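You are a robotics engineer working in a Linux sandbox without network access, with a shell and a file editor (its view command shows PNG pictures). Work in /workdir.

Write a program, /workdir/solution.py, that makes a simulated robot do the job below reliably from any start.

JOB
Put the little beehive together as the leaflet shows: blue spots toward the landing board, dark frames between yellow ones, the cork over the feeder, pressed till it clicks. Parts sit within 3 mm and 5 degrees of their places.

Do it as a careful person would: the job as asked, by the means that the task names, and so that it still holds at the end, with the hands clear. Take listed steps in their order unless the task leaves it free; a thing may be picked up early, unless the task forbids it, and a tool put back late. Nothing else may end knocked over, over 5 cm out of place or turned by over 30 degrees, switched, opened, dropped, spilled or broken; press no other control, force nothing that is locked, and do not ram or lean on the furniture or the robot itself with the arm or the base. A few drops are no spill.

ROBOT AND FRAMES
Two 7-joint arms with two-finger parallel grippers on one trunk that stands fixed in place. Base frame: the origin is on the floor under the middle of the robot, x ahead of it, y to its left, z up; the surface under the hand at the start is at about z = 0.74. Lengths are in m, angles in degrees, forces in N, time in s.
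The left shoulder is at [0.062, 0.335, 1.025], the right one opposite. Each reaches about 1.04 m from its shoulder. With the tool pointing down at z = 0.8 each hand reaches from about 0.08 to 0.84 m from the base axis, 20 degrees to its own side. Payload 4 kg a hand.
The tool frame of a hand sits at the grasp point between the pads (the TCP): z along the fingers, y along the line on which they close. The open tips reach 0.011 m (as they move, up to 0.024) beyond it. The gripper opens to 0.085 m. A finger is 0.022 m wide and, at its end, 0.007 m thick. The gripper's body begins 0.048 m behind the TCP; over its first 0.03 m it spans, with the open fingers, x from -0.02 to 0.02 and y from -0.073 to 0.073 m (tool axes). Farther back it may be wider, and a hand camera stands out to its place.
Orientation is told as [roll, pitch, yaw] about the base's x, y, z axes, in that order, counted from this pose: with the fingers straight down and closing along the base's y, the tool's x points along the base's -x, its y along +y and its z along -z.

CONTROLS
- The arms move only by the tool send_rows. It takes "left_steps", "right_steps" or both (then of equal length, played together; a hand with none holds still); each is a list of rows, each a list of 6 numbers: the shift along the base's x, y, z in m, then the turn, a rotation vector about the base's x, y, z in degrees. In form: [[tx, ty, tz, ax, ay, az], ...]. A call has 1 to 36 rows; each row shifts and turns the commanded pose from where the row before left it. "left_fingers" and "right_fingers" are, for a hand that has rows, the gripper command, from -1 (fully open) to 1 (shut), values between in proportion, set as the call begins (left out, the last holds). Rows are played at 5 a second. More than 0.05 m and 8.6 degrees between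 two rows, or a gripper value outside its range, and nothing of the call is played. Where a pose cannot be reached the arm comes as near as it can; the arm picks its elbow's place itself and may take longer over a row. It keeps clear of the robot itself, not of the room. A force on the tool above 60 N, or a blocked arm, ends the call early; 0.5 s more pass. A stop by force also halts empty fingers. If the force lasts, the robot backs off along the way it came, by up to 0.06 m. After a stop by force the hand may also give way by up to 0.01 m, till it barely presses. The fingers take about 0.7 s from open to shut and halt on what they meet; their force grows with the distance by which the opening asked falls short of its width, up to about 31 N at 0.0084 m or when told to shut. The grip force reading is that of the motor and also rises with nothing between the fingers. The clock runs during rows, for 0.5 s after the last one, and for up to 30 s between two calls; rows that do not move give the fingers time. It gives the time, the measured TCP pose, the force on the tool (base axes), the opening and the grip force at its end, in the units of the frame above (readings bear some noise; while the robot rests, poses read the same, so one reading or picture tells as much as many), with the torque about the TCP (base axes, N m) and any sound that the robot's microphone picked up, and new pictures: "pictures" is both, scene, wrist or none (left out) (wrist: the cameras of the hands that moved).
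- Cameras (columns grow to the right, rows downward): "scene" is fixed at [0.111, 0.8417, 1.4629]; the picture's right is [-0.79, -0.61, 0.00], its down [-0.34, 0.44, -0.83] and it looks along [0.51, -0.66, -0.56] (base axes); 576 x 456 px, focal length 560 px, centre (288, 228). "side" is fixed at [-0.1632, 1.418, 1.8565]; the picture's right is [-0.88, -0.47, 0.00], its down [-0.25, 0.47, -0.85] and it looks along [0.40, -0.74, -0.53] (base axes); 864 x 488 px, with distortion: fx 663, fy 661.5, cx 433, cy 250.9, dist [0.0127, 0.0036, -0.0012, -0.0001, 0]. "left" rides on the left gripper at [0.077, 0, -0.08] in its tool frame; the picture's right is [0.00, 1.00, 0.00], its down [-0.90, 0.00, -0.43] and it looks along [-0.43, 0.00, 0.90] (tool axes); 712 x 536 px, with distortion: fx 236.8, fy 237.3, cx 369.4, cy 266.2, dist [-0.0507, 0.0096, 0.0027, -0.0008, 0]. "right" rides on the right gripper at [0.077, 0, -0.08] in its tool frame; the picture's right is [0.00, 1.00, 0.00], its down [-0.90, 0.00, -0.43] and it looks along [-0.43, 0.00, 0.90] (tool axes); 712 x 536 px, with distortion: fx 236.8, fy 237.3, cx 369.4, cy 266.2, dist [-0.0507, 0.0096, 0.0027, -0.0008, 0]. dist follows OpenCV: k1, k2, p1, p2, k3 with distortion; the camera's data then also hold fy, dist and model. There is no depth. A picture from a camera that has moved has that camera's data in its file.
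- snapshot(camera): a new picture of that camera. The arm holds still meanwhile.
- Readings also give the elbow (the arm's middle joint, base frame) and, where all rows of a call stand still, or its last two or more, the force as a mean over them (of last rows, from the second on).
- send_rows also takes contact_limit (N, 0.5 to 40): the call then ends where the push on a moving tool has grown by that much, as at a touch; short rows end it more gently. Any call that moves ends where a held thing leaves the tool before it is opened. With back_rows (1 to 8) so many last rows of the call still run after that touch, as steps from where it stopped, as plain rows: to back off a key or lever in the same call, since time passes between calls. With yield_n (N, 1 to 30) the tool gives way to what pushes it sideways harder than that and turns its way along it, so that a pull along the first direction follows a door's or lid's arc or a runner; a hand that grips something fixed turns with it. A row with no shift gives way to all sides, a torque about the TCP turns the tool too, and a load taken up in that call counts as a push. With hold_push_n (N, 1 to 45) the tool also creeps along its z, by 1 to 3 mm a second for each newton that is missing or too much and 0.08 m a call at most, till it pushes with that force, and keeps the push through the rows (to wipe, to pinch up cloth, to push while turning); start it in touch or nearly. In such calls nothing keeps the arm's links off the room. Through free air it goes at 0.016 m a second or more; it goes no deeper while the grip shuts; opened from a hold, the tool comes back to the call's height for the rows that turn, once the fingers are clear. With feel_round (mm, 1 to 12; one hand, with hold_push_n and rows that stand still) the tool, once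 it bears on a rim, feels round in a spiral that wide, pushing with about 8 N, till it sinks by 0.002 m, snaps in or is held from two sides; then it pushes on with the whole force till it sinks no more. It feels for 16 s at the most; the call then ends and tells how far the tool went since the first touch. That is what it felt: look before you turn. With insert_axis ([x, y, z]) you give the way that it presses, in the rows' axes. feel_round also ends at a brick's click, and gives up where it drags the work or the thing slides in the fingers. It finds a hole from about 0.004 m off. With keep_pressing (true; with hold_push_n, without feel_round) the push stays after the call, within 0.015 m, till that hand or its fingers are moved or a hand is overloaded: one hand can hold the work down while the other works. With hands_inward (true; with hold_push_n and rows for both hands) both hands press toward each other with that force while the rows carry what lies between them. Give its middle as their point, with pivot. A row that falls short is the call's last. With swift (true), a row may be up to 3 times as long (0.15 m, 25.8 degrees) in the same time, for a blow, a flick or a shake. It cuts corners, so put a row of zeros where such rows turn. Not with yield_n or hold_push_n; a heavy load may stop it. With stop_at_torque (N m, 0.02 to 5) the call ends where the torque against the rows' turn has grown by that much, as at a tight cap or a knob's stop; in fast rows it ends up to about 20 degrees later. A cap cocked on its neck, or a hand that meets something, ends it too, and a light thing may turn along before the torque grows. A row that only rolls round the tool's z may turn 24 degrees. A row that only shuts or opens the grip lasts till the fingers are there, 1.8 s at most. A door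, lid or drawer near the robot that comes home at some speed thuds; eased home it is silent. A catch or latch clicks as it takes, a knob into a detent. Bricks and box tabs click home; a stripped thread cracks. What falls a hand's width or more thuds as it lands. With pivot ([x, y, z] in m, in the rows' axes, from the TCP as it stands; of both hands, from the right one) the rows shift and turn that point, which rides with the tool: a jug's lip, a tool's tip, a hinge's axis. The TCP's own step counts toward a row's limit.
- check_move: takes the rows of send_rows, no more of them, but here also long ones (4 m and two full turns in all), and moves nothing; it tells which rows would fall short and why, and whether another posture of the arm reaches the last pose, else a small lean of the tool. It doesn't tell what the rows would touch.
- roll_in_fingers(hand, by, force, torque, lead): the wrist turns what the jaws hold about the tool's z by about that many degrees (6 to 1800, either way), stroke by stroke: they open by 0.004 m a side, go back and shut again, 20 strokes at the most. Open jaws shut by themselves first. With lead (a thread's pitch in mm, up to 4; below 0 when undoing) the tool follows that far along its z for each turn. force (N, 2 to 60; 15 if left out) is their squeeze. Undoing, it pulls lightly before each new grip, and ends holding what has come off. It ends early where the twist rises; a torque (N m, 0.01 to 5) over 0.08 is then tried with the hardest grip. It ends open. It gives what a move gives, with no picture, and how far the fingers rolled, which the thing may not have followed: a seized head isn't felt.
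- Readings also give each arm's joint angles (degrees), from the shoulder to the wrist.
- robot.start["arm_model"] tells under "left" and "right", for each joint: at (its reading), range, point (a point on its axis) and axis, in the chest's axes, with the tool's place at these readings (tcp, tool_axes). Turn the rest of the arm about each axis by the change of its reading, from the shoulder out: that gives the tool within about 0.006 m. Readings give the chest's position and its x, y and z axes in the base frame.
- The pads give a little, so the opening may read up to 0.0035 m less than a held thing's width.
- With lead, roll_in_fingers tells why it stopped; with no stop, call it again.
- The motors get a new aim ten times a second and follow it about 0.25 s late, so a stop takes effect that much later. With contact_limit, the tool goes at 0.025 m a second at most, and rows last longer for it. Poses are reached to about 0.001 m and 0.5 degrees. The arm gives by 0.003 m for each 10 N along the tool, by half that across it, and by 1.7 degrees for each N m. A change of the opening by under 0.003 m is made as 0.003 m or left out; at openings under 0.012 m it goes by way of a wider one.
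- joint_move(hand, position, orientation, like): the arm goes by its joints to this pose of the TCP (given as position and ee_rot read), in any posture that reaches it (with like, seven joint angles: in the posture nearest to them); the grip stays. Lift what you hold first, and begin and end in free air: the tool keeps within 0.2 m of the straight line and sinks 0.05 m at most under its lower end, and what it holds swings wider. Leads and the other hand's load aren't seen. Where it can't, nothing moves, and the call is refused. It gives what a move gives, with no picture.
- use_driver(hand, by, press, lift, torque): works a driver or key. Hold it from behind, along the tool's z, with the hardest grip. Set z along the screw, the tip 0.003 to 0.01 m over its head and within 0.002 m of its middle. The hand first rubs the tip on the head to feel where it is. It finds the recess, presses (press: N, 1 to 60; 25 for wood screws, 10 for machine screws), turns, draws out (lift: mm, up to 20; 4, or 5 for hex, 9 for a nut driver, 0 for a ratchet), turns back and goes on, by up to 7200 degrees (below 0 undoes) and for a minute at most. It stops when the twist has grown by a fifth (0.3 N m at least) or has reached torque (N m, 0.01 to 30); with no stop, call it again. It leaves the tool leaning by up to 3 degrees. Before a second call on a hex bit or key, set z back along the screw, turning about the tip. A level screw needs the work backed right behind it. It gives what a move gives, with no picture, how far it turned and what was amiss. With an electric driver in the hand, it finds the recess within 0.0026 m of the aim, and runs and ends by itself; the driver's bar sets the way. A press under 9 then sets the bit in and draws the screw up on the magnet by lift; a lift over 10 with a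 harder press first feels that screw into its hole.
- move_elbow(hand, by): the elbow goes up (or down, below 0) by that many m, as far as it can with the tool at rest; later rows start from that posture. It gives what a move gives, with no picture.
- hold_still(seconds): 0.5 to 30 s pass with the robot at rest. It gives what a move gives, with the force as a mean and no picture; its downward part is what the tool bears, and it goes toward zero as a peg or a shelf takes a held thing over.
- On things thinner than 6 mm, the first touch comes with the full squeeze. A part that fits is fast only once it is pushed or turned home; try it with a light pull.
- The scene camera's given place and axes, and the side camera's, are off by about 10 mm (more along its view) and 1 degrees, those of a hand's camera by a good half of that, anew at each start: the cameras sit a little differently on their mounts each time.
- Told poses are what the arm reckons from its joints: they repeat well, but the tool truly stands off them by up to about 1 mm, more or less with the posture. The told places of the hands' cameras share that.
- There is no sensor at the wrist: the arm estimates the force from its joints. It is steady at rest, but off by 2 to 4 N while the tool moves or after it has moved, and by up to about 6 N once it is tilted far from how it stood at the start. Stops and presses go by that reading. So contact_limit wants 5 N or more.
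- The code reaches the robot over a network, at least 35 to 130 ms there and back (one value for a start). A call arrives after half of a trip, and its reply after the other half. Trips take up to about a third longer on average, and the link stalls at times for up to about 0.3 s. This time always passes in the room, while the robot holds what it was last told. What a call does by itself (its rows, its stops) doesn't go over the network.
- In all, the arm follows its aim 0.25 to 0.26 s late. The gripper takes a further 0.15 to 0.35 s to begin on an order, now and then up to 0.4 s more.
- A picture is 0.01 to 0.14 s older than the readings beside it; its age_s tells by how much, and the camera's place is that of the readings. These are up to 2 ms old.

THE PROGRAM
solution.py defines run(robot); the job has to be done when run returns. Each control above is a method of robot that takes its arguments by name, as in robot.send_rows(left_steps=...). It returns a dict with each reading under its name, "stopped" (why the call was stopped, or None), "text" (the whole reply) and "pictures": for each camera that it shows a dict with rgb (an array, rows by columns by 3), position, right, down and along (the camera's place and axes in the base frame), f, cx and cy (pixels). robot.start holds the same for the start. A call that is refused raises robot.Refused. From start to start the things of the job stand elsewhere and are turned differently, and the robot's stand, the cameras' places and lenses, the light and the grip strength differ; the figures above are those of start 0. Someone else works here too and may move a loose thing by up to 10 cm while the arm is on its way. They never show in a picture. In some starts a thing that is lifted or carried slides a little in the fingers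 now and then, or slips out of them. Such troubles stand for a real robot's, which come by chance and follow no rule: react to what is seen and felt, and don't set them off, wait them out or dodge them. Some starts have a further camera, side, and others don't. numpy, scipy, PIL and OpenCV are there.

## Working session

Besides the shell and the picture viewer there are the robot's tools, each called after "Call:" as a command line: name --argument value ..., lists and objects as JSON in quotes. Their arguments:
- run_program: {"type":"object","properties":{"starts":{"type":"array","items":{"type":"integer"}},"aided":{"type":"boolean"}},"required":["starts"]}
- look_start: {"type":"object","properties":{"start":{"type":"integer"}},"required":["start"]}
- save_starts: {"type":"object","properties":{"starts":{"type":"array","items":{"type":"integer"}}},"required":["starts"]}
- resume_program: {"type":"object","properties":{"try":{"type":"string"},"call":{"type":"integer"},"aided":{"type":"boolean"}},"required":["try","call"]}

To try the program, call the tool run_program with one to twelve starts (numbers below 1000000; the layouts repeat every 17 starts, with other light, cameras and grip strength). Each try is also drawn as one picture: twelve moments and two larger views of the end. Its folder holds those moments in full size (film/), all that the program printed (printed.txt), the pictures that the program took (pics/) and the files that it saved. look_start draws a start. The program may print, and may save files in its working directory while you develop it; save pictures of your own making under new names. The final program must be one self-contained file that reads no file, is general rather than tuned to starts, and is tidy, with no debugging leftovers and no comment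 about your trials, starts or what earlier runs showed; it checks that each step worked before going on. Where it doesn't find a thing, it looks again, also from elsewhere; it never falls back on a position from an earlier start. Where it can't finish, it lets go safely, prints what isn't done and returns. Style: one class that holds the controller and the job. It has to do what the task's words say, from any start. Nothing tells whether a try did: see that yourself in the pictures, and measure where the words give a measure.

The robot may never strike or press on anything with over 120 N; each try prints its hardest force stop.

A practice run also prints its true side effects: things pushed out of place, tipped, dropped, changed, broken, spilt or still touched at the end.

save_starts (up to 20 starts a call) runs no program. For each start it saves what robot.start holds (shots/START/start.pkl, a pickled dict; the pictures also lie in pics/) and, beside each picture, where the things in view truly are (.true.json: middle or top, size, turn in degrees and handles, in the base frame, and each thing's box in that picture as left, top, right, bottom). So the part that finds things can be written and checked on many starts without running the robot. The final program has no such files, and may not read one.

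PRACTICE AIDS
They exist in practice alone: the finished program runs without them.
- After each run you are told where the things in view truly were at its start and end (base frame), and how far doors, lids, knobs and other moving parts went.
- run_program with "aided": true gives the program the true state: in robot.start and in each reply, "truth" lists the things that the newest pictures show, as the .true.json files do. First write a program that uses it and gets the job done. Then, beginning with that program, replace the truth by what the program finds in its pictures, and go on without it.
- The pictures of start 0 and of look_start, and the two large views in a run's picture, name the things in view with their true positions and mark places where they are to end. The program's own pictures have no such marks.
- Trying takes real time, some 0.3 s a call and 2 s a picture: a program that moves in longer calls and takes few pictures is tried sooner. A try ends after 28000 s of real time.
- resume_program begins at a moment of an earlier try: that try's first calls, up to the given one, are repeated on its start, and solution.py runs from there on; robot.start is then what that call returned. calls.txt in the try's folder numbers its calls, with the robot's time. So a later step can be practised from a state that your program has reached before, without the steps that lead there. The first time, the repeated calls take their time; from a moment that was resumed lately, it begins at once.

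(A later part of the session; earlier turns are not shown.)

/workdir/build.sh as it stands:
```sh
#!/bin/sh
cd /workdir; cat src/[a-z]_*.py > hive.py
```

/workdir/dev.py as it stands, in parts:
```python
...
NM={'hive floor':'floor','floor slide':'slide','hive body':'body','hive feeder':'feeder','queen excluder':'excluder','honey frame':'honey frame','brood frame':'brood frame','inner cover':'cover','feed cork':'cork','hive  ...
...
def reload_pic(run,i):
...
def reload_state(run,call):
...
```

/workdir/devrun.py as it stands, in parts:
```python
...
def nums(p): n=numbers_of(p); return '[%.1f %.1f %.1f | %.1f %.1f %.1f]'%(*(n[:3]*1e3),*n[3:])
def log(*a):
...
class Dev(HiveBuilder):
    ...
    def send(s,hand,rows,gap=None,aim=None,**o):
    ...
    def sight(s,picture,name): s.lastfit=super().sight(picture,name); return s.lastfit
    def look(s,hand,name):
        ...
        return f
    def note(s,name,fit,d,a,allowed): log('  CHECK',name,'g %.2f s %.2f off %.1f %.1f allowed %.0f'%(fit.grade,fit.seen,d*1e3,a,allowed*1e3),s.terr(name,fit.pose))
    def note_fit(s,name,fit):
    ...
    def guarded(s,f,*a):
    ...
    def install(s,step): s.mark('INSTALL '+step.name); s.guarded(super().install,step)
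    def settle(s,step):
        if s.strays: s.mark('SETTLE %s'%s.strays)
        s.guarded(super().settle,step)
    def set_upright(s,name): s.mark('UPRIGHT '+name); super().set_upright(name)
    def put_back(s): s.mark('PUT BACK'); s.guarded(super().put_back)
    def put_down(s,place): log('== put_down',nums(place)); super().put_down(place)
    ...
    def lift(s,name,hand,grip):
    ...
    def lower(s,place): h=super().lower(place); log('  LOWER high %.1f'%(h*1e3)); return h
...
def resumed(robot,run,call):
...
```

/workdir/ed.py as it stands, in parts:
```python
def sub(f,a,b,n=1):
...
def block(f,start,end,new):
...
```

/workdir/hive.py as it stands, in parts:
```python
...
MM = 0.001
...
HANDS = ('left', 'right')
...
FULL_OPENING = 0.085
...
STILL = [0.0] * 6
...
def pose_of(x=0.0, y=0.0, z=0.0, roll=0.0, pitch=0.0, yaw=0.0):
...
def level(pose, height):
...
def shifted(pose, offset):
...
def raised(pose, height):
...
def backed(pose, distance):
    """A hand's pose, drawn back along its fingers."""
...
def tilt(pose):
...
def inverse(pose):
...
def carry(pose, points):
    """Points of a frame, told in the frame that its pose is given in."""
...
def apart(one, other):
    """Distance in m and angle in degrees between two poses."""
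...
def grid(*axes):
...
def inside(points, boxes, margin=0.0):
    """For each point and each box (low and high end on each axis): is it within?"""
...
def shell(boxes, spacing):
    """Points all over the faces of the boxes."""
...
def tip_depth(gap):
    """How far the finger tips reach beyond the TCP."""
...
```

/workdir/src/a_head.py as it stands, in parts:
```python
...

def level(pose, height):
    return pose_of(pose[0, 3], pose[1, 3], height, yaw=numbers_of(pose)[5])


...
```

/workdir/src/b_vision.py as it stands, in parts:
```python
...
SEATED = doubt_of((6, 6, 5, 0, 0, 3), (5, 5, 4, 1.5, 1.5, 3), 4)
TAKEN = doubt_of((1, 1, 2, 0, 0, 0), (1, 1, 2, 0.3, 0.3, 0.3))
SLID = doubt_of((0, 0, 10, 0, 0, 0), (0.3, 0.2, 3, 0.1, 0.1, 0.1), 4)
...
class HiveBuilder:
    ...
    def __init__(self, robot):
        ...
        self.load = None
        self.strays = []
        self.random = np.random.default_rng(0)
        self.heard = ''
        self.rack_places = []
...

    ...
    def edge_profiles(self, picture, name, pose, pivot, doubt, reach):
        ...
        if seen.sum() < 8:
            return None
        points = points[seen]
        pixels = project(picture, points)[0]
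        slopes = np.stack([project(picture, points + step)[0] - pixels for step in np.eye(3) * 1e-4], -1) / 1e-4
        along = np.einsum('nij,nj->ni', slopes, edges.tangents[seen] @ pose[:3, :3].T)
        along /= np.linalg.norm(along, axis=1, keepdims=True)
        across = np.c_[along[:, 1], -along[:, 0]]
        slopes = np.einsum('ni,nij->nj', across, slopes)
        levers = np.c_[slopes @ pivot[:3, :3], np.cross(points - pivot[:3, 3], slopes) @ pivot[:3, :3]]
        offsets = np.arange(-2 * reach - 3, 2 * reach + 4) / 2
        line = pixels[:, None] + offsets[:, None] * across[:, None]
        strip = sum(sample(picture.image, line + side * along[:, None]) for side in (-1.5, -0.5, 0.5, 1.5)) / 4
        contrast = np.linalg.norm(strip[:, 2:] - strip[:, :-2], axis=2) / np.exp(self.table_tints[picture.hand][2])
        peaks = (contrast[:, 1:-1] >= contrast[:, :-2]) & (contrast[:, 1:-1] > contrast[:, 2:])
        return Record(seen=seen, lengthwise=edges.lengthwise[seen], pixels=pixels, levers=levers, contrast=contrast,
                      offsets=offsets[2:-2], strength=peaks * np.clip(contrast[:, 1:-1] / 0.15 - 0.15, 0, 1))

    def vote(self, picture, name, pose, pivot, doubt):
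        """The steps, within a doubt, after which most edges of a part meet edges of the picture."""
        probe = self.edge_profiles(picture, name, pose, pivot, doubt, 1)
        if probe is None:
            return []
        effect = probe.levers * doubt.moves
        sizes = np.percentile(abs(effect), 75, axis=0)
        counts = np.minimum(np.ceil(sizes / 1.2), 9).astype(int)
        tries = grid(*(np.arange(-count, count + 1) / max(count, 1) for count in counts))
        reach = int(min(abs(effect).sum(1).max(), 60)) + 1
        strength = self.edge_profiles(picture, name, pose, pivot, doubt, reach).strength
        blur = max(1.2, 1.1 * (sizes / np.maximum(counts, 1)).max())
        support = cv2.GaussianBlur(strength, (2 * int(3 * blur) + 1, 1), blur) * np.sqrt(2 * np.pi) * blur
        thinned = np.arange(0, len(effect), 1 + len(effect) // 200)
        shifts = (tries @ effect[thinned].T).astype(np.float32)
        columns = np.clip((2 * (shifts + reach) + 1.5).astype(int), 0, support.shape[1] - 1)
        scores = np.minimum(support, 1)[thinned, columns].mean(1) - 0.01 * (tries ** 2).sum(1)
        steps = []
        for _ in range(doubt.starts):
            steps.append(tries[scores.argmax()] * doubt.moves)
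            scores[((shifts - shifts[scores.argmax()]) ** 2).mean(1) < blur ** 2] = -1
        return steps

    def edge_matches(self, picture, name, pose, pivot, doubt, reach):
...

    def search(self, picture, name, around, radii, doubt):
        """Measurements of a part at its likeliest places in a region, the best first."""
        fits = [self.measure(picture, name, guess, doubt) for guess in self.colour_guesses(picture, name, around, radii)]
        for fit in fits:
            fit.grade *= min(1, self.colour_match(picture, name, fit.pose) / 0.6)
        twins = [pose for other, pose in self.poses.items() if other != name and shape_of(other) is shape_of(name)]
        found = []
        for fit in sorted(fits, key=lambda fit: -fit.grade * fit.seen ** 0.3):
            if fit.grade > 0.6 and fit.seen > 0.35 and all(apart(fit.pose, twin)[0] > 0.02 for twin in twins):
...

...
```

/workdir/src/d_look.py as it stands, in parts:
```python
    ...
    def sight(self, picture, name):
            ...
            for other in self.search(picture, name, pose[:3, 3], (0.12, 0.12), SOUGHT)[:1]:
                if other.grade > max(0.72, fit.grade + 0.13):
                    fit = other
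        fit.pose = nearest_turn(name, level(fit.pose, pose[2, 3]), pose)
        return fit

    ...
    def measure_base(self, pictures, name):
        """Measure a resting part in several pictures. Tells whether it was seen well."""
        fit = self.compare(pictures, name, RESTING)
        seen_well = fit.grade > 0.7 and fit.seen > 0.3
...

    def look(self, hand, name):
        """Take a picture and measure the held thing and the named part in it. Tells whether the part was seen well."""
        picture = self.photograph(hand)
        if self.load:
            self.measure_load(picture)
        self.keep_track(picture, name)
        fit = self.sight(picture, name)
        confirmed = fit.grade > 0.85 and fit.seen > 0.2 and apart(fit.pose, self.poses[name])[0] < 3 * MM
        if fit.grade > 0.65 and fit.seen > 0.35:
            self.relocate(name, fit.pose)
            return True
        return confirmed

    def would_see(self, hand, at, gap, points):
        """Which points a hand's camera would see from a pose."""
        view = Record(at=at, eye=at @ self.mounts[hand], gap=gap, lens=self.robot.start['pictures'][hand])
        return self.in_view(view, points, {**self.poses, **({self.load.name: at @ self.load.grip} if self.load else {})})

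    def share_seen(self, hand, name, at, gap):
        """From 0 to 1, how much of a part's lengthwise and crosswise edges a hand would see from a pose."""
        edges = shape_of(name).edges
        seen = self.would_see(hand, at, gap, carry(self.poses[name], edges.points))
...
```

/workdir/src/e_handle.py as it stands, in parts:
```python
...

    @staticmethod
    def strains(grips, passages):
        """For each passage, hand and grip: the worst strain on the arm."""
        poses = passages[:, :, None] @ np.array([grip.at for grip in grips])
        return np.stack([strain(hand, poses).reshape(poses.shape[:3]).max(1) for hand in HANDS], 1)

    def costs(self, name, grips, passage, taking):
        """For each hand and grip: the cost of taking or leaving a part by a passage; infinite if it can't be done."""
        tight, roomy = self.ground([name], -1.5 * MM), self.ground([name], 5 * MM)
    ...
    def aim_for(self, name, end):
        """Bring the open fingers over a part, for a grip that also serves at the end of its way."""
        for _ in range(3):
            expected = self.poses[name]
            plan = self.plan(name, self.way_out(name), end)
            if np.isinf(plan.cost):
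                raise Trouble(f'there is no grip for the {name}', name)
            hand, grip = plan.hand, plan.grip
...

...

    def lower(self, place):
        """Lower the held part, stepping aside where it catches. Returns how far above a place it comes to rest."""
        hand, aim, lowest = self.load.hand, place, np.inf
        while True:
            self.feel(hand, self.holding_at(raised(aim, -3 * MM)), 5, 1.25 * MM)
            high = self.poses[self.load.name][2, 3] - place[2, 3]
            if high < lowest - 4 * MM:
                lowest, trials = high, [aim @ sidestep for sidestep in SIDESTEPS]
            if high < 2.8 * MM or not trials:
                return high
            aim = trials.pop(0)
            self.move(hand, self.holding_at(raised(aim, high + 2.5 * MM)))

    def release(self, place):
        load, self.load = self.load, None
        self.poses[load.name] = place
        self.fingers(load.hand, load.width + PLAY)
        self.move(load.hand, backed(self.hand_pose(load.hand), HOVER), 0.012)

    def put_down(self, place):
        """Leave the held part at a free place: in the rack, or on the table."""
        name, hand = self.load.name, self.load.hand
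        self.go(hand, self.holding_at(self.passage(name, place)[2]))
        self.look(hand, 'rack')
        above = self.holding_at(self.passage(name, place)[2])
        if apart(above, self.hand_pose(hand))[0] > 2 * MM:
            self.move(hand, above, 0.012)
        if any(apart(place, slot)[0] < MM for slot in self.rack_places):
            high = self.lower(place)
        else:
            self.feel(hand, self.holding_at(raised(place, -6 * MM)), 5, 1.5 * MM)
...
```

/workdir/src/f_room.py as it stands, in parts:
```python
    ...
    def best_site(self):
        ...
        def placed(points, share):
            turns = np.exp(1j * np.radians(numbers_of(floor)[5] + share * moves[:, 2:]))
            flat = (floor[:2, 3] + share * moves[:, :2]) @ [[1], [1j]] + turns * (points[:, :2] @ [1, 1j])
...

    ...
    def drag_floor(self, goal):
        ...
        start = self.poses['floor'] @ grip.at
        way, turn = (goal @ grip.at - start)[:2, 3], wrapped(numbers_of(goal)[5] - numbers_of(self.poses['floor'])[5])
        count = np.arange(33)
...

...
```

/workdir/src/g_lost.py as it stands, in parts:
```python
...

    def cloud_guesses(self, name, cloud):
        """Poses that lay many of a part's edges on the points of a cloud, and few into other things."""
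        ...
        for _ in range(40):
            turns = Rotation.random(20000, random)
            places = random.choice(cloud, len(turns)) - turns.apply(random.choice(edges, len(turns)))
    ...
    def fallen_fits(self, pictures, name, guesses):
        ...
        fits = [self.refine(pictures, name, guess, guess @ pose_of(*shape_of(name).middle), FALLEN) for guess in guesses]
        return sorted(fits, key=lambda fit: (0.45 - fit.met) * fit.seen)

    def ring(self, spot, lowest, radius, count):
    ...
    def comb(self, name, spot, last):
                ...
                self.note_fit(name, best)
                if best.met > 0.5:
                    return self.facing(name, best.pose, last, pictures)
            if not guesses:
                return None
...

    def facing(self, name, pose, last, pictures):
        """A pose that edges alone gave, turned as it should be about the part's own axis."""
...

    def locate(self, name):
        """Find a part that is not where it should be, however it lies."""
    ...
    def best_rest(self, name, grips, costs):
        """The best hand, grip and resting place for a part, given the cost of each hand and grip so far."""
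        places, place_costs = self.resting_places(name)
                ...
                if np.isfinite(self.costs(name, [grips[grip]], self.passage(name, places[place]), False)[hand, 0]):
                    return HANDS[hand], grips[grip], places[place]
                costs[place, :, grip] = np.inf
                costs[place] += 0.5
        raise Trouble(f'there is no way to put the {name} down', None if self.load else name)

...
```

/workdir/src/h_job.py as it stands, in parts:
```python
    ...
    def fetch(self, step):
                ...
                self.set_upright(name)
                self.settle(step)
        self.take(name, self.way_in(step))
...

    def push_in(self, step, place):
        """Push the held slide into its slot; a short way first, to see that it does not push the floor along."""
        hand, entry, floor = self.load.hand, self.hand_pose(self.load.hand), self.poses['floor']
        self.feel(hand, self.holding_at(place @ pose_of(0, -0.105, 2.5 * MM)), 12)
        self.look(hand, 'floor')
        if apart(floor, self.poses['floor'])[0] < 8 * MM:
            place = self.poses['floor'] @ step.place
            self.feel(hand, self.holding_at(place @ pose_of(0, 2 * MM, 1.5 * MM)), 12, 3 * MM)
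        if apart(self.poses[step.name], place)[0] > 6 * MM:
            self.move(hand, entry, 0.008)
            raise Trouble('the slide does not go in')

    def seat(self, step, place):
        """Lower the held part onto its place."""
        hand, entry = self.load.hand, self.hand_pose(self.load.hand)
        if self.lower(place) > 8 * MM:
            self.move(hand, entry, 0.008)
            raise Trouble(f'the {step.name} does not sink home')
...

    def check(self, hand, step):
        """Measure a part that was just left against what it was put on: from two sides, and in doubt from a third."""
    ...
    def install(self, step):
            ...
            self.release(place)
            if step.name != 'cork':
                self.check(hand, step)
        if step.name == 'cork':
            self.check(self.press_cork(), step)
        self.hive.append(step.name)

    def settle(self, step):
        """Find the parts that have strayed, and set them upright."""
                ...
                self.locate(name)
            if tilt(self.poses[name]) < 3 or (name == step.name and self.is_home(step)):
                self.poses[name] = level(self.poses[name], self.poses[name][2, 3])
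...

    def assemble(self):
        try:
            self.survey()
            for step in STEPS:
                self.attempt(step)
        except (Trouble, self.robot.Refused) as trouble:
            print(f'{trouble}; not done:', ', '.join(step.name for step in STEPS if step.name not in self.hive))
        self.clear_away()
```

```bash
cd /workdir && cat t_st.py | head -30; cat ed.py; cat t_fake.py; python3 -c "import scipy,numpy,cv2,sys; print(scipy.__version__,numpy.__version__,cv2.__version__,sys.version)"
```

```text
from t_ring import *
import time
def load_ring(run,k,n=8):
    b,p,T=reload_pic(run,k); pics=[]
    for i in range(k,k+n):
        d=pickle.load(open(f'runs/{run}/p{i:03d}.pkl','rb')); b.reading=d['reading']; pics.append(b.picture_from(d['hand'],d['lens']))
    return b,pics,d['truth']
def relief(self,pictures,win=5):
    slopes=np.arange(-160,161)/237
    rays=grid(slopes,slopes,[-1]); size=(len(slopes),)*2
    flats=[]
    for p in pictures:
        points=p.eye[:3,3]+rays
        seen=self.in_view(p,points,{}).reshape(size)
        flat=np.log(sample(p.image,project(p,points)[0].reshape(*size,2))+12)
        flat-=0.7*cv2.GaussianBlur(flat,(0,0),4)
        flats.append((flat,seen))
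    clouds=[]
    for k,(p,(flat,seen)) in enumerate(zip(pictures,flats)):
        nearness=np.arange(1/(p.eye[2,3]-self.table+.012),1/.11,.05)
        costs=np.empty((len(nearness),*size),np.float32)
        for cost,near in zip(costs,nearness):
            offs=[]
            for j in (-2,-1,1,2):
                o=(k+j)%len(pictures)
                dx,dy=(p.eye-pictures[o].eye)[:2,3]*237*near
                M=np.array([[1,0,dy],[0,1,dx]])
                other=cv2.warpAffine(flats[o][0],M,size,flags=cv2.INTER_LINEAR|cv2.WARP_INVERSE_MAP)
                off=np.minimum(cv2.transform(cv2.absdiff(flat,other),np.ones((1,3))/3),.12)
                offs.append(cv2.blur(off,(win,win)))
def sub(f,a,b,n=1):
    f='src/'+f if not f.startswith(('/','dev','t_')) else f
    s=open(f).read(); assert s.count(a)==n,(f,a,s.count(a)); open(f,'w').write(s.replace(a,b))
def block(f,start,end,new):
    f='src/'+f; s=open(f).read(); a=s.index(start); b=s.index(end,a+1) if end else len(s); open(f,'w').write(s[:a]+new+s[b:])
from t_lay import *
import time,sys,traceback
from devrun import nums
class Fake(HiveBuilder):
    dist=0; calls=0; worst=0; verbose=False
    def __init__(s,b):
        s.__dict__.update(b.__dict__); s.reading=dict(s.reading); s.events=[]
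        for h in HANDS: s.setp(h,pose_of(0.36,(1 if h=='left' else -1)*0.56,1.1,yaw=180+(1 if h=='left' else -1)*37))
    def setp(s,h,P):
        n=numbers_of(P); s.reading[h+'_position']=n[:3]; s.reading[h+'_ee_rot']=n[3:]; s.aims[h]=P
    def send(s,hand,rows,gap=None,aim=None,**o):
        s.calls+=1; s.dist+=len(rows)*.2+.5
        if gap is not None: s.reading[hand+'_finger_gap']=gap if gap>0 else getattr(s,'w',0)
        if aim is not None:
            s.setp(hand,aim); st=strain(hand,aim)[0]
            if st>s.worst: s.worst=st
            if np.isinf(st): s.events.append('unreach '+hand+nums(aim))
        if s.load and s.load.hand==hand: s.poses[s.load.name]=s.hand_pose(hand)@s.load.grip
        s.heard='snap'
    def reach_for(s,name,h,g):
        super().reach_for(name,h,g); s.w=g.width; s.events.append('%s:%s%d'%(name[:2],h[0],tilt(g.at)))
    def photograph(s,hand): return Record(at=s.hand_pose(hand))
    def look(s,hand,name):
        return True
    def keep_track(s,*a): pass
    def measure(s,p,name,guess,*a): return Record(pose=guess,grade=1,seen=1)
    def compare(s,p,name,d): return Record(pose=s.poses[name],grade=1,seen=1)
def trial(b,label):
    f=Fake(b); t=time.time()
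    try:
        for st in STEPS: f.install(st)
        for h in HANDS: f.park(h)
        r='ok'
    except Exception as e: r='FAIL %s at %s %s'%(e,st.name,[x.name for x in traceback.extract_tb(e.__traceback__)][2:])
    print(label,r,'t%.0f cpu%.0f worst%.1f'%(f.dist,time.time()-t,f.worst),' '.join(f.events),flush=True); return f
if __name__=='__main__':
    for n in map(int,sys.argv[1:]):
        b=truth_world(n); b.bare_table[:]=False; b.bare_table[cells(np.array([.25,0]))[0]:cells(np.array([.9,0]))[0],cells(np.array([0,-.62]))[1]:cells(np.array([0,.75]))[1]]=True
        trial(b,n)
1.16.1 2.3.5 4.12.0 3.13.15 (main, Aug  5 2026, 12:25:43) [GCC 15.3.0]
```

```bash
cd /workdir && rm -rf src_bak2 && cp -r src src_bak2 && cat > e1.py <<'EOF'
from ed import *
# sight / look
sub('d_look.py',"""                if other.grade > max(0.72, fit.grade + 0.13):
                    fit = other
""","""                explains_more = fit.grade < 0.6 or other.met * other.seen > fit.met * fit.seen
                if explains_more and other.grade > max(0.72, fit.grade + 0.13):
                    fit = other
""")
block('d_look.py',"    def look(self","    def would_see",'''    def look(self, hand, name):
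        """Take a picture and measure the held thing and the named part in it. Tells whether the part was seen well.

        A shift that is not plain to see is only believed when it is seen a second time.
        """
        picture = self.photograph(hand)
        if self.load:
            self.measure_load(picture)
        self.keep_track(picture, name)
        fit = self.sight(picture, name)
        shift = apart(fit.pose, self.poses[name])[0]
        if fit.grade < 0.65 or fit.seen < 0.35:
            return fit.grade > 0.85 and fit.seen > 0.2 and shift < 3 * MM
        again = apart(fit.pose, self.rumours.pop(name, self.poses[name]))[0] < 2.5 * MM
        if fit.grade > 0.82 or shift < 2 * MM or again:
            self.relocate(name, fit.pose)
            return True
        self.rumours[name] = fit.pose
        return False

''')
sub('d_look.py',"apart(fit.pose, self.rumours.pop(name, self.poses[name]))[0] < 2.5 * MM","name in self.rumours and apart(fit.pose, self.rumours.pop(name))[0] < 2.5 * MM")
sub('b_vision.py',"        self.strays = []\n","        self.strays = []\n        self.rumours = {}\n")
sub('b_vision.py',"TAKEN = doubt_of","DRAWN = doubt_of((2, 18, 2, 0, 0, 0), (3, 5, 2, 1.5, 1.5, 3), 5)\nTAKEN = doubt_of")
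# lower
block('e_handle.py',"    def lower(self","    def release(",'''    def lower(self, place):
        """Lower the held part, stepping aside where it catches. Returns how far above a place it comes to rest."""
        name, hand = self.load.name, self.load.hand
        enough = (2 if name in HIDING_PARTS else 2.8) * MM
        aim, best, lowest, trials = place, place, np.inf, []
        while True:
            self.feel(hand, self.holding_at(raised(aim, -3 * MM)), 5, 1.25 * MM)
            high = self.poses[name][2, 3] - place[2, 3]
            if high < lowest - 2 * MM:
                best, lowest, trials = aim, high, [aim @ sidestep for sidestep in SIDESTEPS] + [aim]
            if high < enough or not trials:
                return high
            aim = trials.pop(0)
            self.move(hand, self.holding_at(raised(aim, high + 2.5 * MM)))

    def has_slid(self):
        return apart(self.load.grip, self.load.taken)[0] > MM

    def regrip(self):
        """Lay the held part on the table just beneath it, and grip it anew."""
        load = self.load
        at = level(self.poses[load.name], self.table) @ inverse(load.taken)
        self.feel(load.hand, raised(self.hand_pose(load.hand), -0.016), 5, 1.5 * MM)
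        self.load = None
        self.fingers(load.hand, load.width + PLAY)
        self.move(load.hand, at)
        self.load, load.grip = load, load.taken
        self.fingers(load.hand, 0)

''')
sub('e_handle.py',"aim, best, lowest, trials = place, place, np.inf, []","aim, lowest, trials = place, np.inf, []")
sub('e_handle.py',"best, lowest, trials = aim, high, [","lowest, trials = high, [")
# job
block('h_job.py',"    def push_in(","    def seat(",'''    def push_in(self, step, place):
        """Push the held slide into its slot; a short way first, to see that it neither sags nor pushes the floor."""
        hand, floor = self.load.hand, self.poses['floor']
        if self.has_slid():
            self.regrip()
            self.move(hand, self.holding_at(place @ pose_of(*step.entry)))
        entry = self.hand_pose(hand)
        self.feel(hand, self.holding_at(place @ pose_of(0, -0.105, 2.5 * MM)), 12)
        self.look(hand, 'floor')
        if apart(floor, self.poses['floor'])[0] < 8 * MM and not self.has_slid():
            place = self.poses['floor'] @ step.place
            self.feel(hand, self.holding_at(place @ pose_of(0, 3 * MM, 1.5 * MM)), 12, 3 * MM)
        if apart(self.poses[step.name], place)[0] > 7 * MM:
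            self.move(hand, entry, 0.008)
            raise Trouble('the slide does not go in')

''')
block('h_job.py',"    def check(self","    def note(",'''    def sits(self, pictures, step, allowed):
        """Whether some pictures show a part within a distance of its place. If so, its pose is noted."""
        name = step.name
        fit = self.compare(pictures, name, DRAWN if name == 'slide' else SEATED)
        distance, angle = self.misfit(step, fit.pose)
        self.note(name, fit, distance, angle, allowed)
        perched = name in HIDING_PARTS and tilt(fit.pose) > 1
        reversed_ = name == 'body' and sum(self.blue_end(picture, fit.pose) for picture in pictures) < -1.5
        if reversed_:
            self.poses[name] = self.poses[name] @ pose_of(yaw=180)
        if fit.grade < 0.5 or distance > allowed or angle > 4 or perched or reversed_:
            return False
        self.poses[name] = level(fit.pose, (self.poses[step.base] @ step.place)[2, 3])
        return True

    def check(self, hand, step):
        """Measure a part that was just left against what it was put on: from two sides, and in doubt from a third."""
        name, pictures = step.name, []
        wanted = [name] if name in HIDING_PARTS else [name, step.base]
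        for at in self.vantages(hand, wanted, self.hand_pose(hand), self.gap(hand)):
            self.go(hand, at)
            pictures.append(self.photograph(hand))
            self.keep_track(pictures[-1], name)
            if len(pictures) > 1:
                self.poses[name] = nearest_turn(name, self.poses[step.base] @ step.place, self.poses[name])
                allowed = 3 * MM if self.measure_base(pictures, step.base) else 4 * MM if name in HIDING_PARTS else 0
                if self.sits(pictures, step, allowed):
                    return pictures
        raise Trouble(f'the {name} is not in its place', name)

    def review(self, pictures):
        """Before the hive is closed: note what hangs in it and no longer seems to be in its place."""
        for step in STEPS:
            if step.name in INSERTS and step.name in self.hive and not self.sits(pictures, step, 3.5 * MM):
                self.hive.remove(step.name)
                self.strays.append(step.name)

''')
sub('h_job.py',"""            if step.name != 'cork':
                self.check(hand, step)
""","""            if step.name != 'cork':
                pictures = self.check(hand, step)
                if set(INSERTS) - set(self.hive) == {step.name}:
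                    self.review(pictures)
""")
sub('h_job.py',"""            for step in STEPS:
                self.attempt(step)
        except (Trouble, self.robot.Refused) as trouble:
            print(f'{trouble}; not done:', ', '.join(step.name for step in STEPS if step.name not in self.hive))
        self.clear_away()
""","""            for _ in range(2 * len(STEPS)):
                if self.steps_left():
                    self.attempt(self.steps_left()[0])
        except (Trouble, self.robot.Refused) as trouble:
            print(trouble)
        self.clear_away()
        if self.steps_left():
            print('not done:', ', '.join(step.name for step in self.steps_left()))
""")
sub('h_job.py',"    def assemble(self):","""    def steps_left(self):
        return [step for step in STEPS if step.name not in self.hive]

    def assemble(self):""")
sub('h_job.py',"if tilt(self.poses[name]) < 3 or (name == step.name and self.is_home(step)):","if tilt(self.poses[name]) < 3 or any(other.name == name and self.is_home(other) for other in STEPS):")
sub('h_job.py',"def settle(self, step):","def settle(self):")
sub('h_job.py',"self.settle(step)","self.settle()",2)
sub('devrun.py',"""    def settle(s,step):""","""    def settle(s):""")
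sub('devrun.py',"s.guarded(super().settle,step)","s.guarded(super().settle)")
# finder
sub('g_lost.py',"    def cloud_guesses(self",'''    def random_turns(self, count):
        """Turns of any kind, but most of them with one face about level."""
        spins = Rotation.from_rotvec(np.outer(self.random.uniform(0, 2 * np.pi, count), [0, 0, 1]))
        wobbles = self.random.normal(size=(count, 3)) * self.random.choice((0.03, 0.25, 1), (count, 1))
        return spins * Rotation.from_rotvec(wobbles) * Rotation.create_group('O')[self.random.integers(24, size=count)]

    def cloud_guesses(self''')
sub('g_lost.py',"Rotation.random(20000, random)","self.random_turns(20000)")
sub('g_lost.py',"""        return sorted(fits, key=lambda fit: (0.45 - fit.met) * fit.seen)
""","""        for fit in fits:
            borne = self.within_parts(carry(fit.pose, shape_of(name).shell), 8 * MM).any()
            fit.met *= borne
        return sorted(fits, key=lambda fit: (0.45 - fit.met) * fit.seen)
""")
sub('g_lost.py',"""        for _ in range(3):
            guesses = self.cloud_guesses(name, cloud) if len(cloud) > 30 else []
            fits = self.fallen_fits(pictures[::3], name, guesses + [last])
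            if fits[0].met > 0.5 and fits[0].seen > 0.15:
""","""        upright = [fit.pose for picture in pictures[::3] if name in LOOSE_PARTS
                   for fit in self.search(picture, name, np.r_[spot[:2], self.table], (0.15, 0.15), SOUGHT)]
        enough = 0.5 if name == 'cork' or name in INSERTS else 0.62
        for _ in range(3):
            guesses = self.cloud_guesses(name, cloud) if len(cloud) > 30 else []
            fits = self.fallen_fits(pictures[::3], name, guesses + upright + [last])
            if fits[0].met > 0.5 and fits[0].seen > 0.15:
""")
sub('g_lost.py',"""                if best.met > 0.5:
                    return self.facing(name, best.pose, last, pictures)
""","""                if best.met > enough:
                    return self.facing(name, best.pose, last)
""")
block('g_lost.py',"    def facing(","    def locate(",'''    @staticmethod
    def facing(name, pose, last):
        """A pose that edges alone gave, turned as it should be about the part's own axis."""
        if name == 'cork' and tilt(pose) > 4:
            return pose @ pose_of(yaw=np.degrees(np.arctan2(pose[2, 1], pose[2, 0])))
        return nearest_turn(name, pose, last)

''')
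EOF
python3 e1.py && ./build.sh && cat > t_comb.py <<'EOF'
from t_st import *
from devrun import nums
import re,sys,glob
def cases(pat):
    for f in sorted(glob.glob(f'runs/{pat}/log.txt')):
        run=f.split('/')[1]; name=None; out=[]
        for l in open(f):
            m=re.match(r"=== SETTLE \['([^']+)'",l) or re.match(r"### DROP\w* (.+?) [\d.]+",l)
            if m: name=m.group(1); fresh=True
            m=re.match(r'  RING first (\d+) \[(.*?)\] \S+ \S+ (\d+)',l)
            if m and m.group(3)=='8' and name and fresh: out.append([run,name,int(m.group(1)),np.array(m.group(2).split(),float),None]); fresh=False
            elif m and m.group(3)=='4' and out and out[-1][2]+8==int(m.group(1)): out[-1][4]=int(m.group(1))
        seen=set()
        for c in out:
            key=(c[1],*np.round(c[3][:2]/.06))
            if key not in seen: seen.add(key); yield c
def comb(run,name,k,spot,k2):
    b,pics,T=load_ring(run,k); W=pickle.load(open(f'runs/{run}/world.pkl','rb')); b.bare_table=W['bare_table']
    close=load_ring(run,k2,4)[1] if k2 else pics[1::2]
    seq=[pics]; b.ring=lambda *a: seq.pop() if seq else close
    last=b.poses.pop(name,None); last=pose_of(*spot[:2],1.0) if last is None else last
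    ts=[t for t in T if NM.get(t['name'])==name.rstrip(' 12')]
    def note(name,fit):
        c=carry(fit.pose,shape_of(name).middle); t=min(ts,key=lambda t:np.linalg.norm(t['centre']-c)) if ts else None
        print('  ',run,k,name,'met %.2f s %.2f'%(fit.met,fit.seen),'tilt %.0f'%tilt(fit.pose),t and 'true %d err %s'%(t['tilt'],((c-t['centre'])*1e3).round(1)),'%.0fs'%(time.time()-t0),flush=True)
    b.note_fit=note; t0=time.time()
    P=b.comb(name,spot,last)
    if P is None: print('  ',run,k,name,'NOT FOUND')
    return b,P
if __name__=='__main__':
    for c in cases(sys.argv[1]): comb(*c)
EOF
python3 t_comb.py '025_*'; grep -m6 "DROP\|RING" runs/023_start29/log.txt; cat t_ring.py | head -20
```

```text
   025_start43 15 slide met 0.94 s 0.57 tilt 10 true 11 err [0.3 1.  0. ] 27s
   025_start43 31 slide met 0.89 s 0.62 tilt 0 true 0 err [-0.  -0.8  0.2] 20s
   025_start43 63 excluder met 0.75 s 0.63 tilt 88 true 87 err [ 0.3  0.3 -0.6] 24s
   025_start43 75 excluder met 0.74 s 0.63 tilt 88 true 87 err [ 0.2  0.2 -1. ] 22s
   025_start44 20 body met 0.96 s 0.48 tilt 0 true 0 err [-0.1 -0.6  0. ] 21s
   025_start45 39 slide met 0.85 s 0.43 tilt 0 true 0 err [-0.5  0.1 -0.2] 22s
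   025_start45 57 slide met 0.87 s 0.67 tilt 0 true 0 err [-0.4 -0.1 -0.5] 16s
   025_start45 86 feeder met 0.67 s 0.46 tilt 91 true 90 err [-0.2  1.  -0.3] 25s
   025_start45 114 honey frame 1 met 0.70 s 0.39 tilt 113 true 113 err [-0.1  0.4 -0.6] 23s
   025_start45 126 honey frame 1 met 0.72 s 0.40 tilt 113 true 113 err [-0.2  0.6 -0.4] 22s
=== DROP excluder 0.97  (call 95)
RING excluder first 34 cost 0.1 [0.6039 0.0613 0.9583]
=== DROP brood frame 2 0.82  (call 123)
RING brood frame 2 first 46 cost 0.1 [0.5706 0.0705 0.9581]
=== DROP honey frame 2 0.66  (call 151)
RING honey frame 2 first 58 cost 0.2 [0.5199 0.0265 0.9583]
from dev import *
import re,sys
def rings(pref):
    out=[]
    for run in sorted(glob.glob(f'runs/{pref}*')):
        for l in open(run+'/log.txt'):
            m=re.match(r'RING (.*) first (\d+) cost \S+ \[(.*)\]',l)
            if m: out.append((run[5:],m[1],int(m[2]),np.array(m[3].split(),float)))
    return out
if __name__=='__main__':
    ims=[]
    for run,name,k,spot in rings(sys.argv[1]):
        b,p,T=reload_pic(run,k); im=(255*(p.lens['rgb'][40:400,130:610,::-1]/255.)**.8).astype(np.uint8).copy()
        cv2.putText(im,f'{run[-2:]} {name} {k}',(5,20),0,.6,(0,0,255),2); ims.append(im)
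    montage(ims,4,'pics/m.png')
```

```bash
cd /workdir && cat > e2.py <<'EOF'
from ed import *
block('b_vision.py',"def spare_grips(","class Trouble",'''def spare_grips(name, pose):
    """The ways to hold a part that lies askew: across one or two of its blocks, from any side that is up."""
    model, grips = shape_of(name), []
    skin = shell(model.boxes, 2.5 * MM)
    spans = [(box, across) for box in model.boxes for across in range(3)]
    if name in INSERTS:
        spans.append((np.array([*model.boxes[2, :2], (model.boxes[2, 2, 0], model.boxes[0, 2, 1])]), 2))
    for (box, across), angle in product(spans, range(0, 360, 15)):
        width = np.ptp(box[across])
        frame = pose_of(*box.mean(1)) @ (pose_of(yaw=90), np.eye(4), pose_of(roll=90))[across] @ pose_of(pitch=angle)
        if not 3 * MM < width < FULL_OPENING - 6 * MM or tilt(pose @ frame) > 62:
            continue
        x, y, z = carry(inverse(frame), skin).T
        touched = inside(skin, box[None], 1e-6)[:, 0] & (y > width / 2 - 1e-6)
        for along in np.linspace(x[touched].min(), x[touched].max(), 9)[1:-1]:
            between_pads = abs(x - along) < 11 * MM
            for tip in z[touched & between_pads].max() - np.array([4, 6, 8, 10, 12, 14, 20, 27]) * MM:
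                covered = between_pads & (z > tip - MM)
                area = (touched & covered & (z > tip)).sum()
                at = frame @ pose_of(along, 0, tip + tip_depth(width))
                if (area >= 8 and abs(y[covered]).max() < width / 2 + MM
                        and not inside(carry(inverse(at), skin[::3]), hand_boxes(width + 4 * MM)[:-3], 0.5 * MM).any()):
                    cost = 25 / area + np.linalg.norm(at[:3, 3] - model.middle) / 0.05
                    grips += [Record(at=at @ pose_of(yaw=flip), width=width, cost=cost,
                                     opening=min(width + 16 * MM, FULL_OPENING)) for flip in (0, 180)]
    return grips


''')
EOF
python3 e2.py && ./build.sh && python3 t_why.py | head -30; cat > t_chk.py <<'EOF'
from dev import *
from devrun import nums
import re
for f in sorted(glob.glob('runs/02[245]_*/log.txt')):
    run=f.split('/')[1]; pics=[]
    for l in open(f):
        m=re.match(r'PIC (\d+)',l)
        if m: pics.append(int(m.group(1)))
        if l.startswith('  CHECK slide'):
            ps=[reload_pic(run,i) for i in pics[-2:]]; b=ps[-1][0]; T=ps[-1][2]; P=[x[1] for x in ps]
            b.poses['slide']=b.poses['floor']@STEPS[0].place
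            ok=b.measure_base(P,'floor'); out=[]
            for d in (SEATED,DRAWN):
                fit=b.compare(P,'slide',d); out.append('g %.2f off %.1f err %s'%(fit.grade,b.misfit(STEPS[0],fit.pose)[0]*1e3,(inverse(T['slide'])@fit.pose)[:3,3].round(4)*1e3))
            print(run,ok,'true off %.1f'%(apart(T['floor']@STEPS[0].place,T['slide'])[0]*1e3),*out)
EOF
python3 t_chk.py
```

```text
025_start43 excluder [532.3 112.3 744.1 | -0.7 88.0 46.3] regular 0 spare 382 widths [8, 32, 75]
 reach ok 380 free 0 widths []
 above table 66 best [0.0053 0.0061 0.0061 0.0069 0.0069]
025_start45 honey frame 1 [512.1 -125.2 751.4 | 180.0 -67.0 -123.7] regular 0 spare 322 widths [8, 32, 77]
 reach ok 179 free 0 widths []
 above table 198 best [0.0099 0.0099 0.0099 0.0099 0.0099]
022_start29 True true off 0.9 g 0.85 off 1.6 err [1.3 0.4 0.7] g 0.84 off 1.1 err [1.3 0.3 0.1]
022_start30 True true off 1.4 g 0.89 off 2.6 err [-0.7 -0.3 -2.5] g 0.83 off 0.3 err [-0.3  0.2 -0.2]
022_start31 True true off 0.9 g 0.78 off 1.0 err [ 0.6  0.9 -0.9] g 0.74 off 0.4 err [0.7 1.1 0.1]
022_start33 False true off 39.9 g 0.77 off 2.3 err [-0.4  0.7 -0.7] g 0.76 off 2.5 err [-0.4  0.8 -0.3]
022_start42 True true off 1.2 g 0.76 off 2.3 err [ 0.8 -0.1 -2.5] g 0.76 off 1.9 err [ 0.8  0.  -2.1]
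024_start31 True true off 0.5 g 0.85 off 0.5 err [1.3 1.6 0.2] g 0.85 off 0.5 err [1.3 1.6 0.1]
024_start33 True true off 2.2 g 0.86 off 2.0 err [ 0.3  0.5 -0.1] g 0.87 off 2.0 err [ 0.3  0.5 -0.3]
024_start37 True true off 1.4 g 0.76 off 1.0 err [-0.7 -0.3  0. ] g 0.79 off 8.8 err [-0.9  8.9  1.9]
025_start43 True true off 1.1 g 0.76 off 1.3 err [ 1.7  0.6 -1.4] g 0.75 off 0.6 err [ 1.7  0.9 -0.4]
025_start44 True true off 0.5 g 0.81 off 3.1 err [0.1 0.5 2.2] g 0.81 off 1.9 err [-0.1  0.2  0.9]
025_start45 True true off 23.8 g 0.49 off 9.5 err [ 5.8 24.9 -7.3] g 0.48 off 15.8 err [-0.6  8.  -0. ]
025_start45 True true off 23.8 g 0.51 off 12.9 err [ -5.5  23.9 -12.2] g 0.56 off 16.0 err [-0.8  7.7 -0.2]
025_start45 True true off 9.1 g 0.72 off 0.2 err [-0.1  8.7 -0.2] g 0.85 off 8.3 err [-1.1  0.7  1.5]
```

```bash
cd /workdir && cat > e3.py <<'EOF'
from ed import *
sub('b_vision.py',"DRAWN = doubt_of((2, 18, 2, 0, 0, 0), (3, 5, 2, 1.5, 1.5, 3), 5)\n","")
block('b_vision.py',"    def compare(","    def search(",'''    def compare(self, pictures, name, guess, doubt):
        """The fit of a part near a guess that suits all the pictures best."""
        starts = [guess] + [self.measure(picture, name, guess, doubt).pose for picture in pictures]
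        return max((self.refine(pictures, name, start, start, doubt) for start in starts), key=lambda fit: fit.grade)

''')
sub('d_look.py',"self.compare(pictures, name, RESTING)","self.compare(pictures, name, self.poses[name], RESTING)")
sub('h_job.py',"""        fit = self.compare(pictures, name, DRAWN if name == 'slide' else SEATED)
""","""        guesses = [self.poses[name] @ pose_of(y=-out * MM) for out in ((0, 9, 18) if name == 'slide' else (0,))]
        fit = max((self.compare(pictures, name, guess, SEATED) for guess in guesses), key=lambda fit: fit.grade)
""")
sub('t_fake.py',"def compare(s,p,name,d): return Record(pose=s.poses[name],grade=1,seen=1)","def compare(s,p,name,g,d): return Record(pose=g,grade=1,seen=1)\n    def blue_end(s,*a): return 0")
sub('g_lost.py','''        """The best hand, grip and resting place for a part, given the cost of each hand and grip so far."""''','''        """The best hand, grip and resting place for a part, if any, given the cost of each hand and grip so far."""''')
sub('g_lost.py',"""                    return HANDS[hand], grips[grip], places[place]
""","""                    return Record(hand=HANDS[hand], grip=grips[grip], place=places[place])
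""")
block('g_lost.py',"        raise Trouble(f'there is no way to put the",None,'''        return None

    def put_back(self):
        """Leave the held part wherever that can be done."""
        name = self.load.name
        rest = self.best_rest(name, [self.held_grip()], [[0 if hand == self.load.hand else np.inf] for hand in HANDS])
        if not rest:
            raise Trouble(f'there is no way to put the {name} down')
        self.leave(name, rest.place)

    def leave(self, name, place):
        self.put_down(place)
        self.strays = [other for other in self.strays if other != name] + [name] * int(tilt(place) > 1)

    def draw_out(self, name):
        """Press on a part that no grip gets at, and draw it over the table to where there is more room."""
        points = carry(self.poses[name], shape_of(name).shell)
        if points[:, 2].min() > self.table + 0.02:
            raise Trouble(f'there is no grip for the {name}', name)
        inner = points[np.argsort(np.hypot(*(points - points.mean(0))[:, :2].T))[:8]]
        top = inner[inner[:, 2].argmax()]
        room = self.distances(~self.bare_table | (self.part_heights(set(self.poses) - {name}) > 0))
        ways = grid(*[np.arange(-10, 11) * 0.02] * 2, [0])
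        margins = np.array([room[cells(points + share * ways[:, None])] for share in np.linspace(0.1, 1, 10)])
        costs = ((margins == 0).mean((0, 2)) / 0.015 - np.minimum(margins[-1].min(1), 0.08) / 0.01
                 + np.linalg.norm(ways, axis=1) / 0.06 + self.random.random(len(ways)))
        ground, options = self.ground([name], 3 * MM), []
        for k, hand, yaw in product(np.argsort(costs)[:25], HANDS, range(0, 360, 15)):
            at = backed(pose_of(*top, yaw=yaw), tip_depth(0))
            poses = [shifted(at, share * ways[k]) for share in np.linspace(0, 1, 9)]
            cost = costs[k] + strain(hand, poses).max() / 3
            if np.isfinite(cost) and ways[k].any() and self.clear(poses, hand_shell(0), ground):
                options.append((cost, hand, at, ways[k]))
        if not options:
            raise Trouble(f'there is no getting at the {name}', name)
        _, hand, at, way = min(options, key=lambda option: option[0])
        self.go(hand, raised(at, HOVER), 0)
        self.feel(hand, raised(at, -6 * MM))
        self.strays = [other for other in self.strays if other != name] + [name]
        self.poses[name] = shifted(self.poses[name], way)
        self.send(hand, [STILL] * 3 + [[*map(float, way / 32), 0, 0, 0]] * 32, hold_push_n=10)
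        self.move(hand, raised(self.hand_pose(hand), HOVER), 0.012)

    def set_upright(self, name):
        """Take a part that lies askew, and leave it upright or at least nearer to that."""
        pose = self.poses[name]
        grips = [grip for grip in grips_of(name) if tilt(pose @ grip.at) < 62] + spare_grips(name, pose)
        costs = self.costs(name, grips, self.way_out(name), True) if grips else np.zeros((2, 0))
        costs += [grip.cost + self.random.random() + (tilt(pose @ grip.at) / 45) ** 2 for grip in grips]
        ranks = costs.min(0) + [np.clip(tilt(grip.at) - 45, 0, 30) / 4 for grip in grips]
        kept = [k for k in np.argsort(ranks)[:150] if np.isfinite(ranks[k])]
        rest = self.best_rest(name, [grips[k] for k in kept], costs[:, kept])
        if rest:
            self.go(rest.hand, backed(pose @ rest.grip.at, HOVER), rest.grip.opening)
            self.lift(name, rest.hand, rest.grip)
            self.leave(name, rest.place)
        else:
            self.draw_out(name)
''')
sub('devrun.py',"    def put_back(s)","    def draw_out(s,name): log('== draw_out',name); super().draw_out(name)\n    def regrip(s): log('== regrip'); super().regrip()\n    def put_back(s)")
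EOF
python3 e3.py && ./build.sh && cat > t_drag.py <<'EOF'
from t_fake import *
from dev import reload_state
for run,call,name in (('025_start43',210,'excluder'),('025_start45',408,'honey frame 1')):
    b=reload_state(run,call); f=Fake(b); f.rumours={}
    for i in range(4):
        t=time.time(); P=f.poses[name]
        try: f.set_upright(name)
        except Trouble as e: print(e); break
        print(run,name,nums(P),'->',nums(f.poses[name]),f.events,'w %.0f'%(getattr(f,'w',0)*1e3),'%.0fs'%(time.time()-t),flush=True)
        if not f.strays: break
EOF
python3 t_drag.py; python3 t_fake.py 3
```

```text
there is no getting at the excluder
025_start45 honey frame 1 [512.1 -125.2 751.4 | 180.0 -67.0 -123.7] -> [432.1 14.8 751.4 | 180.0 -67.0 -123.7] [] w 0 1s
025_start45 honey frame 1 [432.1 14.8 751.4 | 180.0 -67.0 -123.7] -> [456.3 3.7 749.7 | 135.0 -90.0 0.0] ['ho:l90'] w 77 1s
025_start45 honey frame 1 [456.3 3.7 749.7 | 135.0 -90.0 0.0] -> [440.0 0.0 807.7 | 0.0 0.0 -60.0] ['ho:l90', 'ho:r75'] w 32 1s
3 ok t503 cpu35 worst1.4 sl:r0 co:r14 fl:l0 sl:r0 bo:l0 fe:l0 ex:l0 ho:l0 ho:l14 br:l0 br:r14 co:r14 co:r27 ro:l0/workdir/t_drag.py:9: UserWarning: Gimbal lock detected. Setting third angle to zero since it is not possible to uniquely determine all angles.
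  print(run,name,nums(P),'->',nums(f.poses[name]),f.events,'w %.0f'%(getattr(f,'w',0)*1e3),'%.0fs'%(time.time()-t),flush=True)
/workdir/hive.py:1092: UserWarning: Gimbal lock detected. Setting third angle to zero since it is not possible to uniquely determine all angles.
  direction = (level(pose, 0) @ pose_of(yaw=bearing))[:3, 0]
```

```bash
cd /workdir && cat > e4.py <<'EOF'
from ed import *
sub('a_head.py',"""def level(pose, height):
    return pose_of(pose[0, 3], pose[1, 3], height, yaw=numbers_of(pose)[5])
""","""def yaw_of(pose):
    return np.degrees(np.arctan2(pose[1, 0], pose[0, 0]))


def level(pose, height):
    return pose_of(pose[0, 3], pose[1, 3], height, yaw=yaw_of(pose))
""")
sub('f_room.py',"numbers_of(floor)[5]","yaw_of(floor)")
sub('f_room.py',"numbers_of(goal)[5] - numbers_of(self.poses['floor'])[5]","yaw_of(goal) - yaw_of(self.poses['floor'])")
block('g_lost.py',"    def draw_out(","    def set_upright(",'''    def pressings(self, name, ground):
        """Hands and poses for pressing on a part with shut fingers, each with its cost, the cheapest first."""
        points = carry(self.poses[name], shell(shape_of(name).boxes, 5 * MM))
        middle, found = carry(self.poses[name], shape_of(name).middle), []
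        for offset in grid(*[(-0.02, 0, 0.02)] * 2):
            near = points[np.hypot(*(points[:, :2] - middle[:2] - offset).T) < 8 * MM]
            for hand, yaw, lean in product(HANDS, range(0, 360, 20), (0, 15, -15)) if len(near) > 6 else ():
                at = backed(pose_of(*middle[:2] + offset, near[:, 2].max(), 0, lean, yaw), tip_depth(0))
                cost = strain(hand, at)[0] / 3 + np.hypot(*offset) / 0.01 + abs(lean) / 10
                if np.isfinite(cost) and self.clear([raised(at, 3 * MM)], hand_shell(0), ground):
                    found.append((cost, hand, raised(at, 3 * MM)))
        return sorted(found, key=lambda entry: entry[0])

    def draw_out(self, name):
        """Press on a part that no grip gets at, and draw it over the table to where there is more room."""
        points, ground = carry(self.poses[name], shape_of(name).shell), self.ground([name], 3 * MM)
        room = self.distances(~self.bare_table | (self.part_heights(set(self.poses) - {name}) > 0))
        ways = grid(*[np.linspace(-0.19, 0.19, 20)] * 2, [0])
        margins = np.array([room[cells(points + share * ways[:, None])] for share in np.linspace(0.1, 1, 10)])
        costs = ((margins == 0).mean((0, 2)) / 0.015 - np.minimum(margins[-1].min(1), 0.08) / 0.01
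                 + np.linalg.norm(ways, axis=1) / 0.06 + self.random.random(len(ways)))
        pressings = self.pressings(name, ground) if points[:, 2].min() < self.table + 0.02 else []
        for way, (_, hand, at) in product(ways[np.argsort(costs)[:40]], pressings[:60]):
            poses = [shifted(at, share * way) for share in np.linspace(0, 1, 9)]
            if np.isfinite(strain(hand, poses).max()) and self.clear(poses, hand_shell(0), ground):
                self.go(hand, raised(at, HOVER), 0)
                self.feel(hand, raised(at, -9 * MM))
                self.strays = [other for other in self.strays if other != name] + [name]
                self.poses[name] = shifted(self.poses[name], way)
                rows = [STILL] * 3 + [[*map(float, way / 32), 0, 0, 0]] * 32
                self.send(hand, rows, hold_push_n=10, insert_axis=[0, 0, -1])
                return self.move(hand, raised(self.hand_pose(hand), HOVER), 0.012)
        raise Trouble(f'there is no getting at the {name}', name)

''')
EOF
python3 e4.py && ./build.sh && python3 t_drag.py 2>/dev/null; cat > sol_res.py <<'EOF'
import sys; sys.path.insert(0,'/workdir')
from devrun import *
import json
def run(robot):
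    try:
        c=json.load(open('/workdir/res.json'))
        b=resumed(robot,c['run'],c['call']); b.drops=c.get('drops',{}); b.survey=lambda:None
        if c.get('until'):
            left=b.steps_left; b.steps_left=lambda:[] if c['until'] in b.hive else left()
        b.assemble()
    except Exception: log(traceback.format_exc())
EOF
grep "^===" runs/025_start43/log.txt | head -12; grep "^===" runs/025_start45/log.txt | sed -n 10,16p; sed -n 186,188p runs/025_start43/calls.txt | cut -c1-150
```

```text
025_start43 excluder [532.3 112.3 744.1 | -0.7 88.0 46.3] -> [402.3 242.3 744.1 | -0.7 88.0 46.3] [] w 0 1s
025_start43 excluder [402.3 242.3 744.1 | -0.7 88.0 46.3] -> [400.0 240.0 805.6 | 0.0 0.0 -90.0] ['ex:l75'] w 32 1s
025_start45 honey frame 1 [512.1 -125.2 751.4 | 180.0 -67.0 -123.7] -> [422.1 -15.2 751.4 | 180.0 -67.0 -123.7] [] w 0 1s
025_start45 honey frame 1 [422.1 -15.2 751.4 | 180.0 -67.0 -123.7] -> [439.9 -11.5 749.7 | 150.0 -90.0 0.0] ['ho:l90'] w 77 1s
no way for the right hand
=== INSTALL slide  (call 23)
=== SETTLE ['slide']  (call 43)
=== UPRIGHT slide  (call 68)
=== INSTALL slide  (call 81)
=== SETTLE ['slide']  (call 90)
=== INSTALL slide  (call 114)
=== INSTALL body  (call 136)
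=== INSTALL feeder  (call 156)
=== INSTALL excluder  (call 176)
=== SETTLE ['excluder']  (call 186)
=== UPRIGHT excluder  (call 210)
=== SETTLE ['excluder']  (call 211)
=== UPRIGHT feeder  (call 264)
=== INSTALL feeder  (call 276)
=== INSTALL excluder  (call 354)
=== INSTALL honey frame 1  (call 373)
=== SETTLE ['honey frame 1']  (call 384)
=== UPRIGHT honey frame 1  (call 408)
=== SETTLE ['honey frame 1']  (call 409)
186 417.4 s send_rows
187 421.0 s send_rows
188 421.1 s snapshot
```

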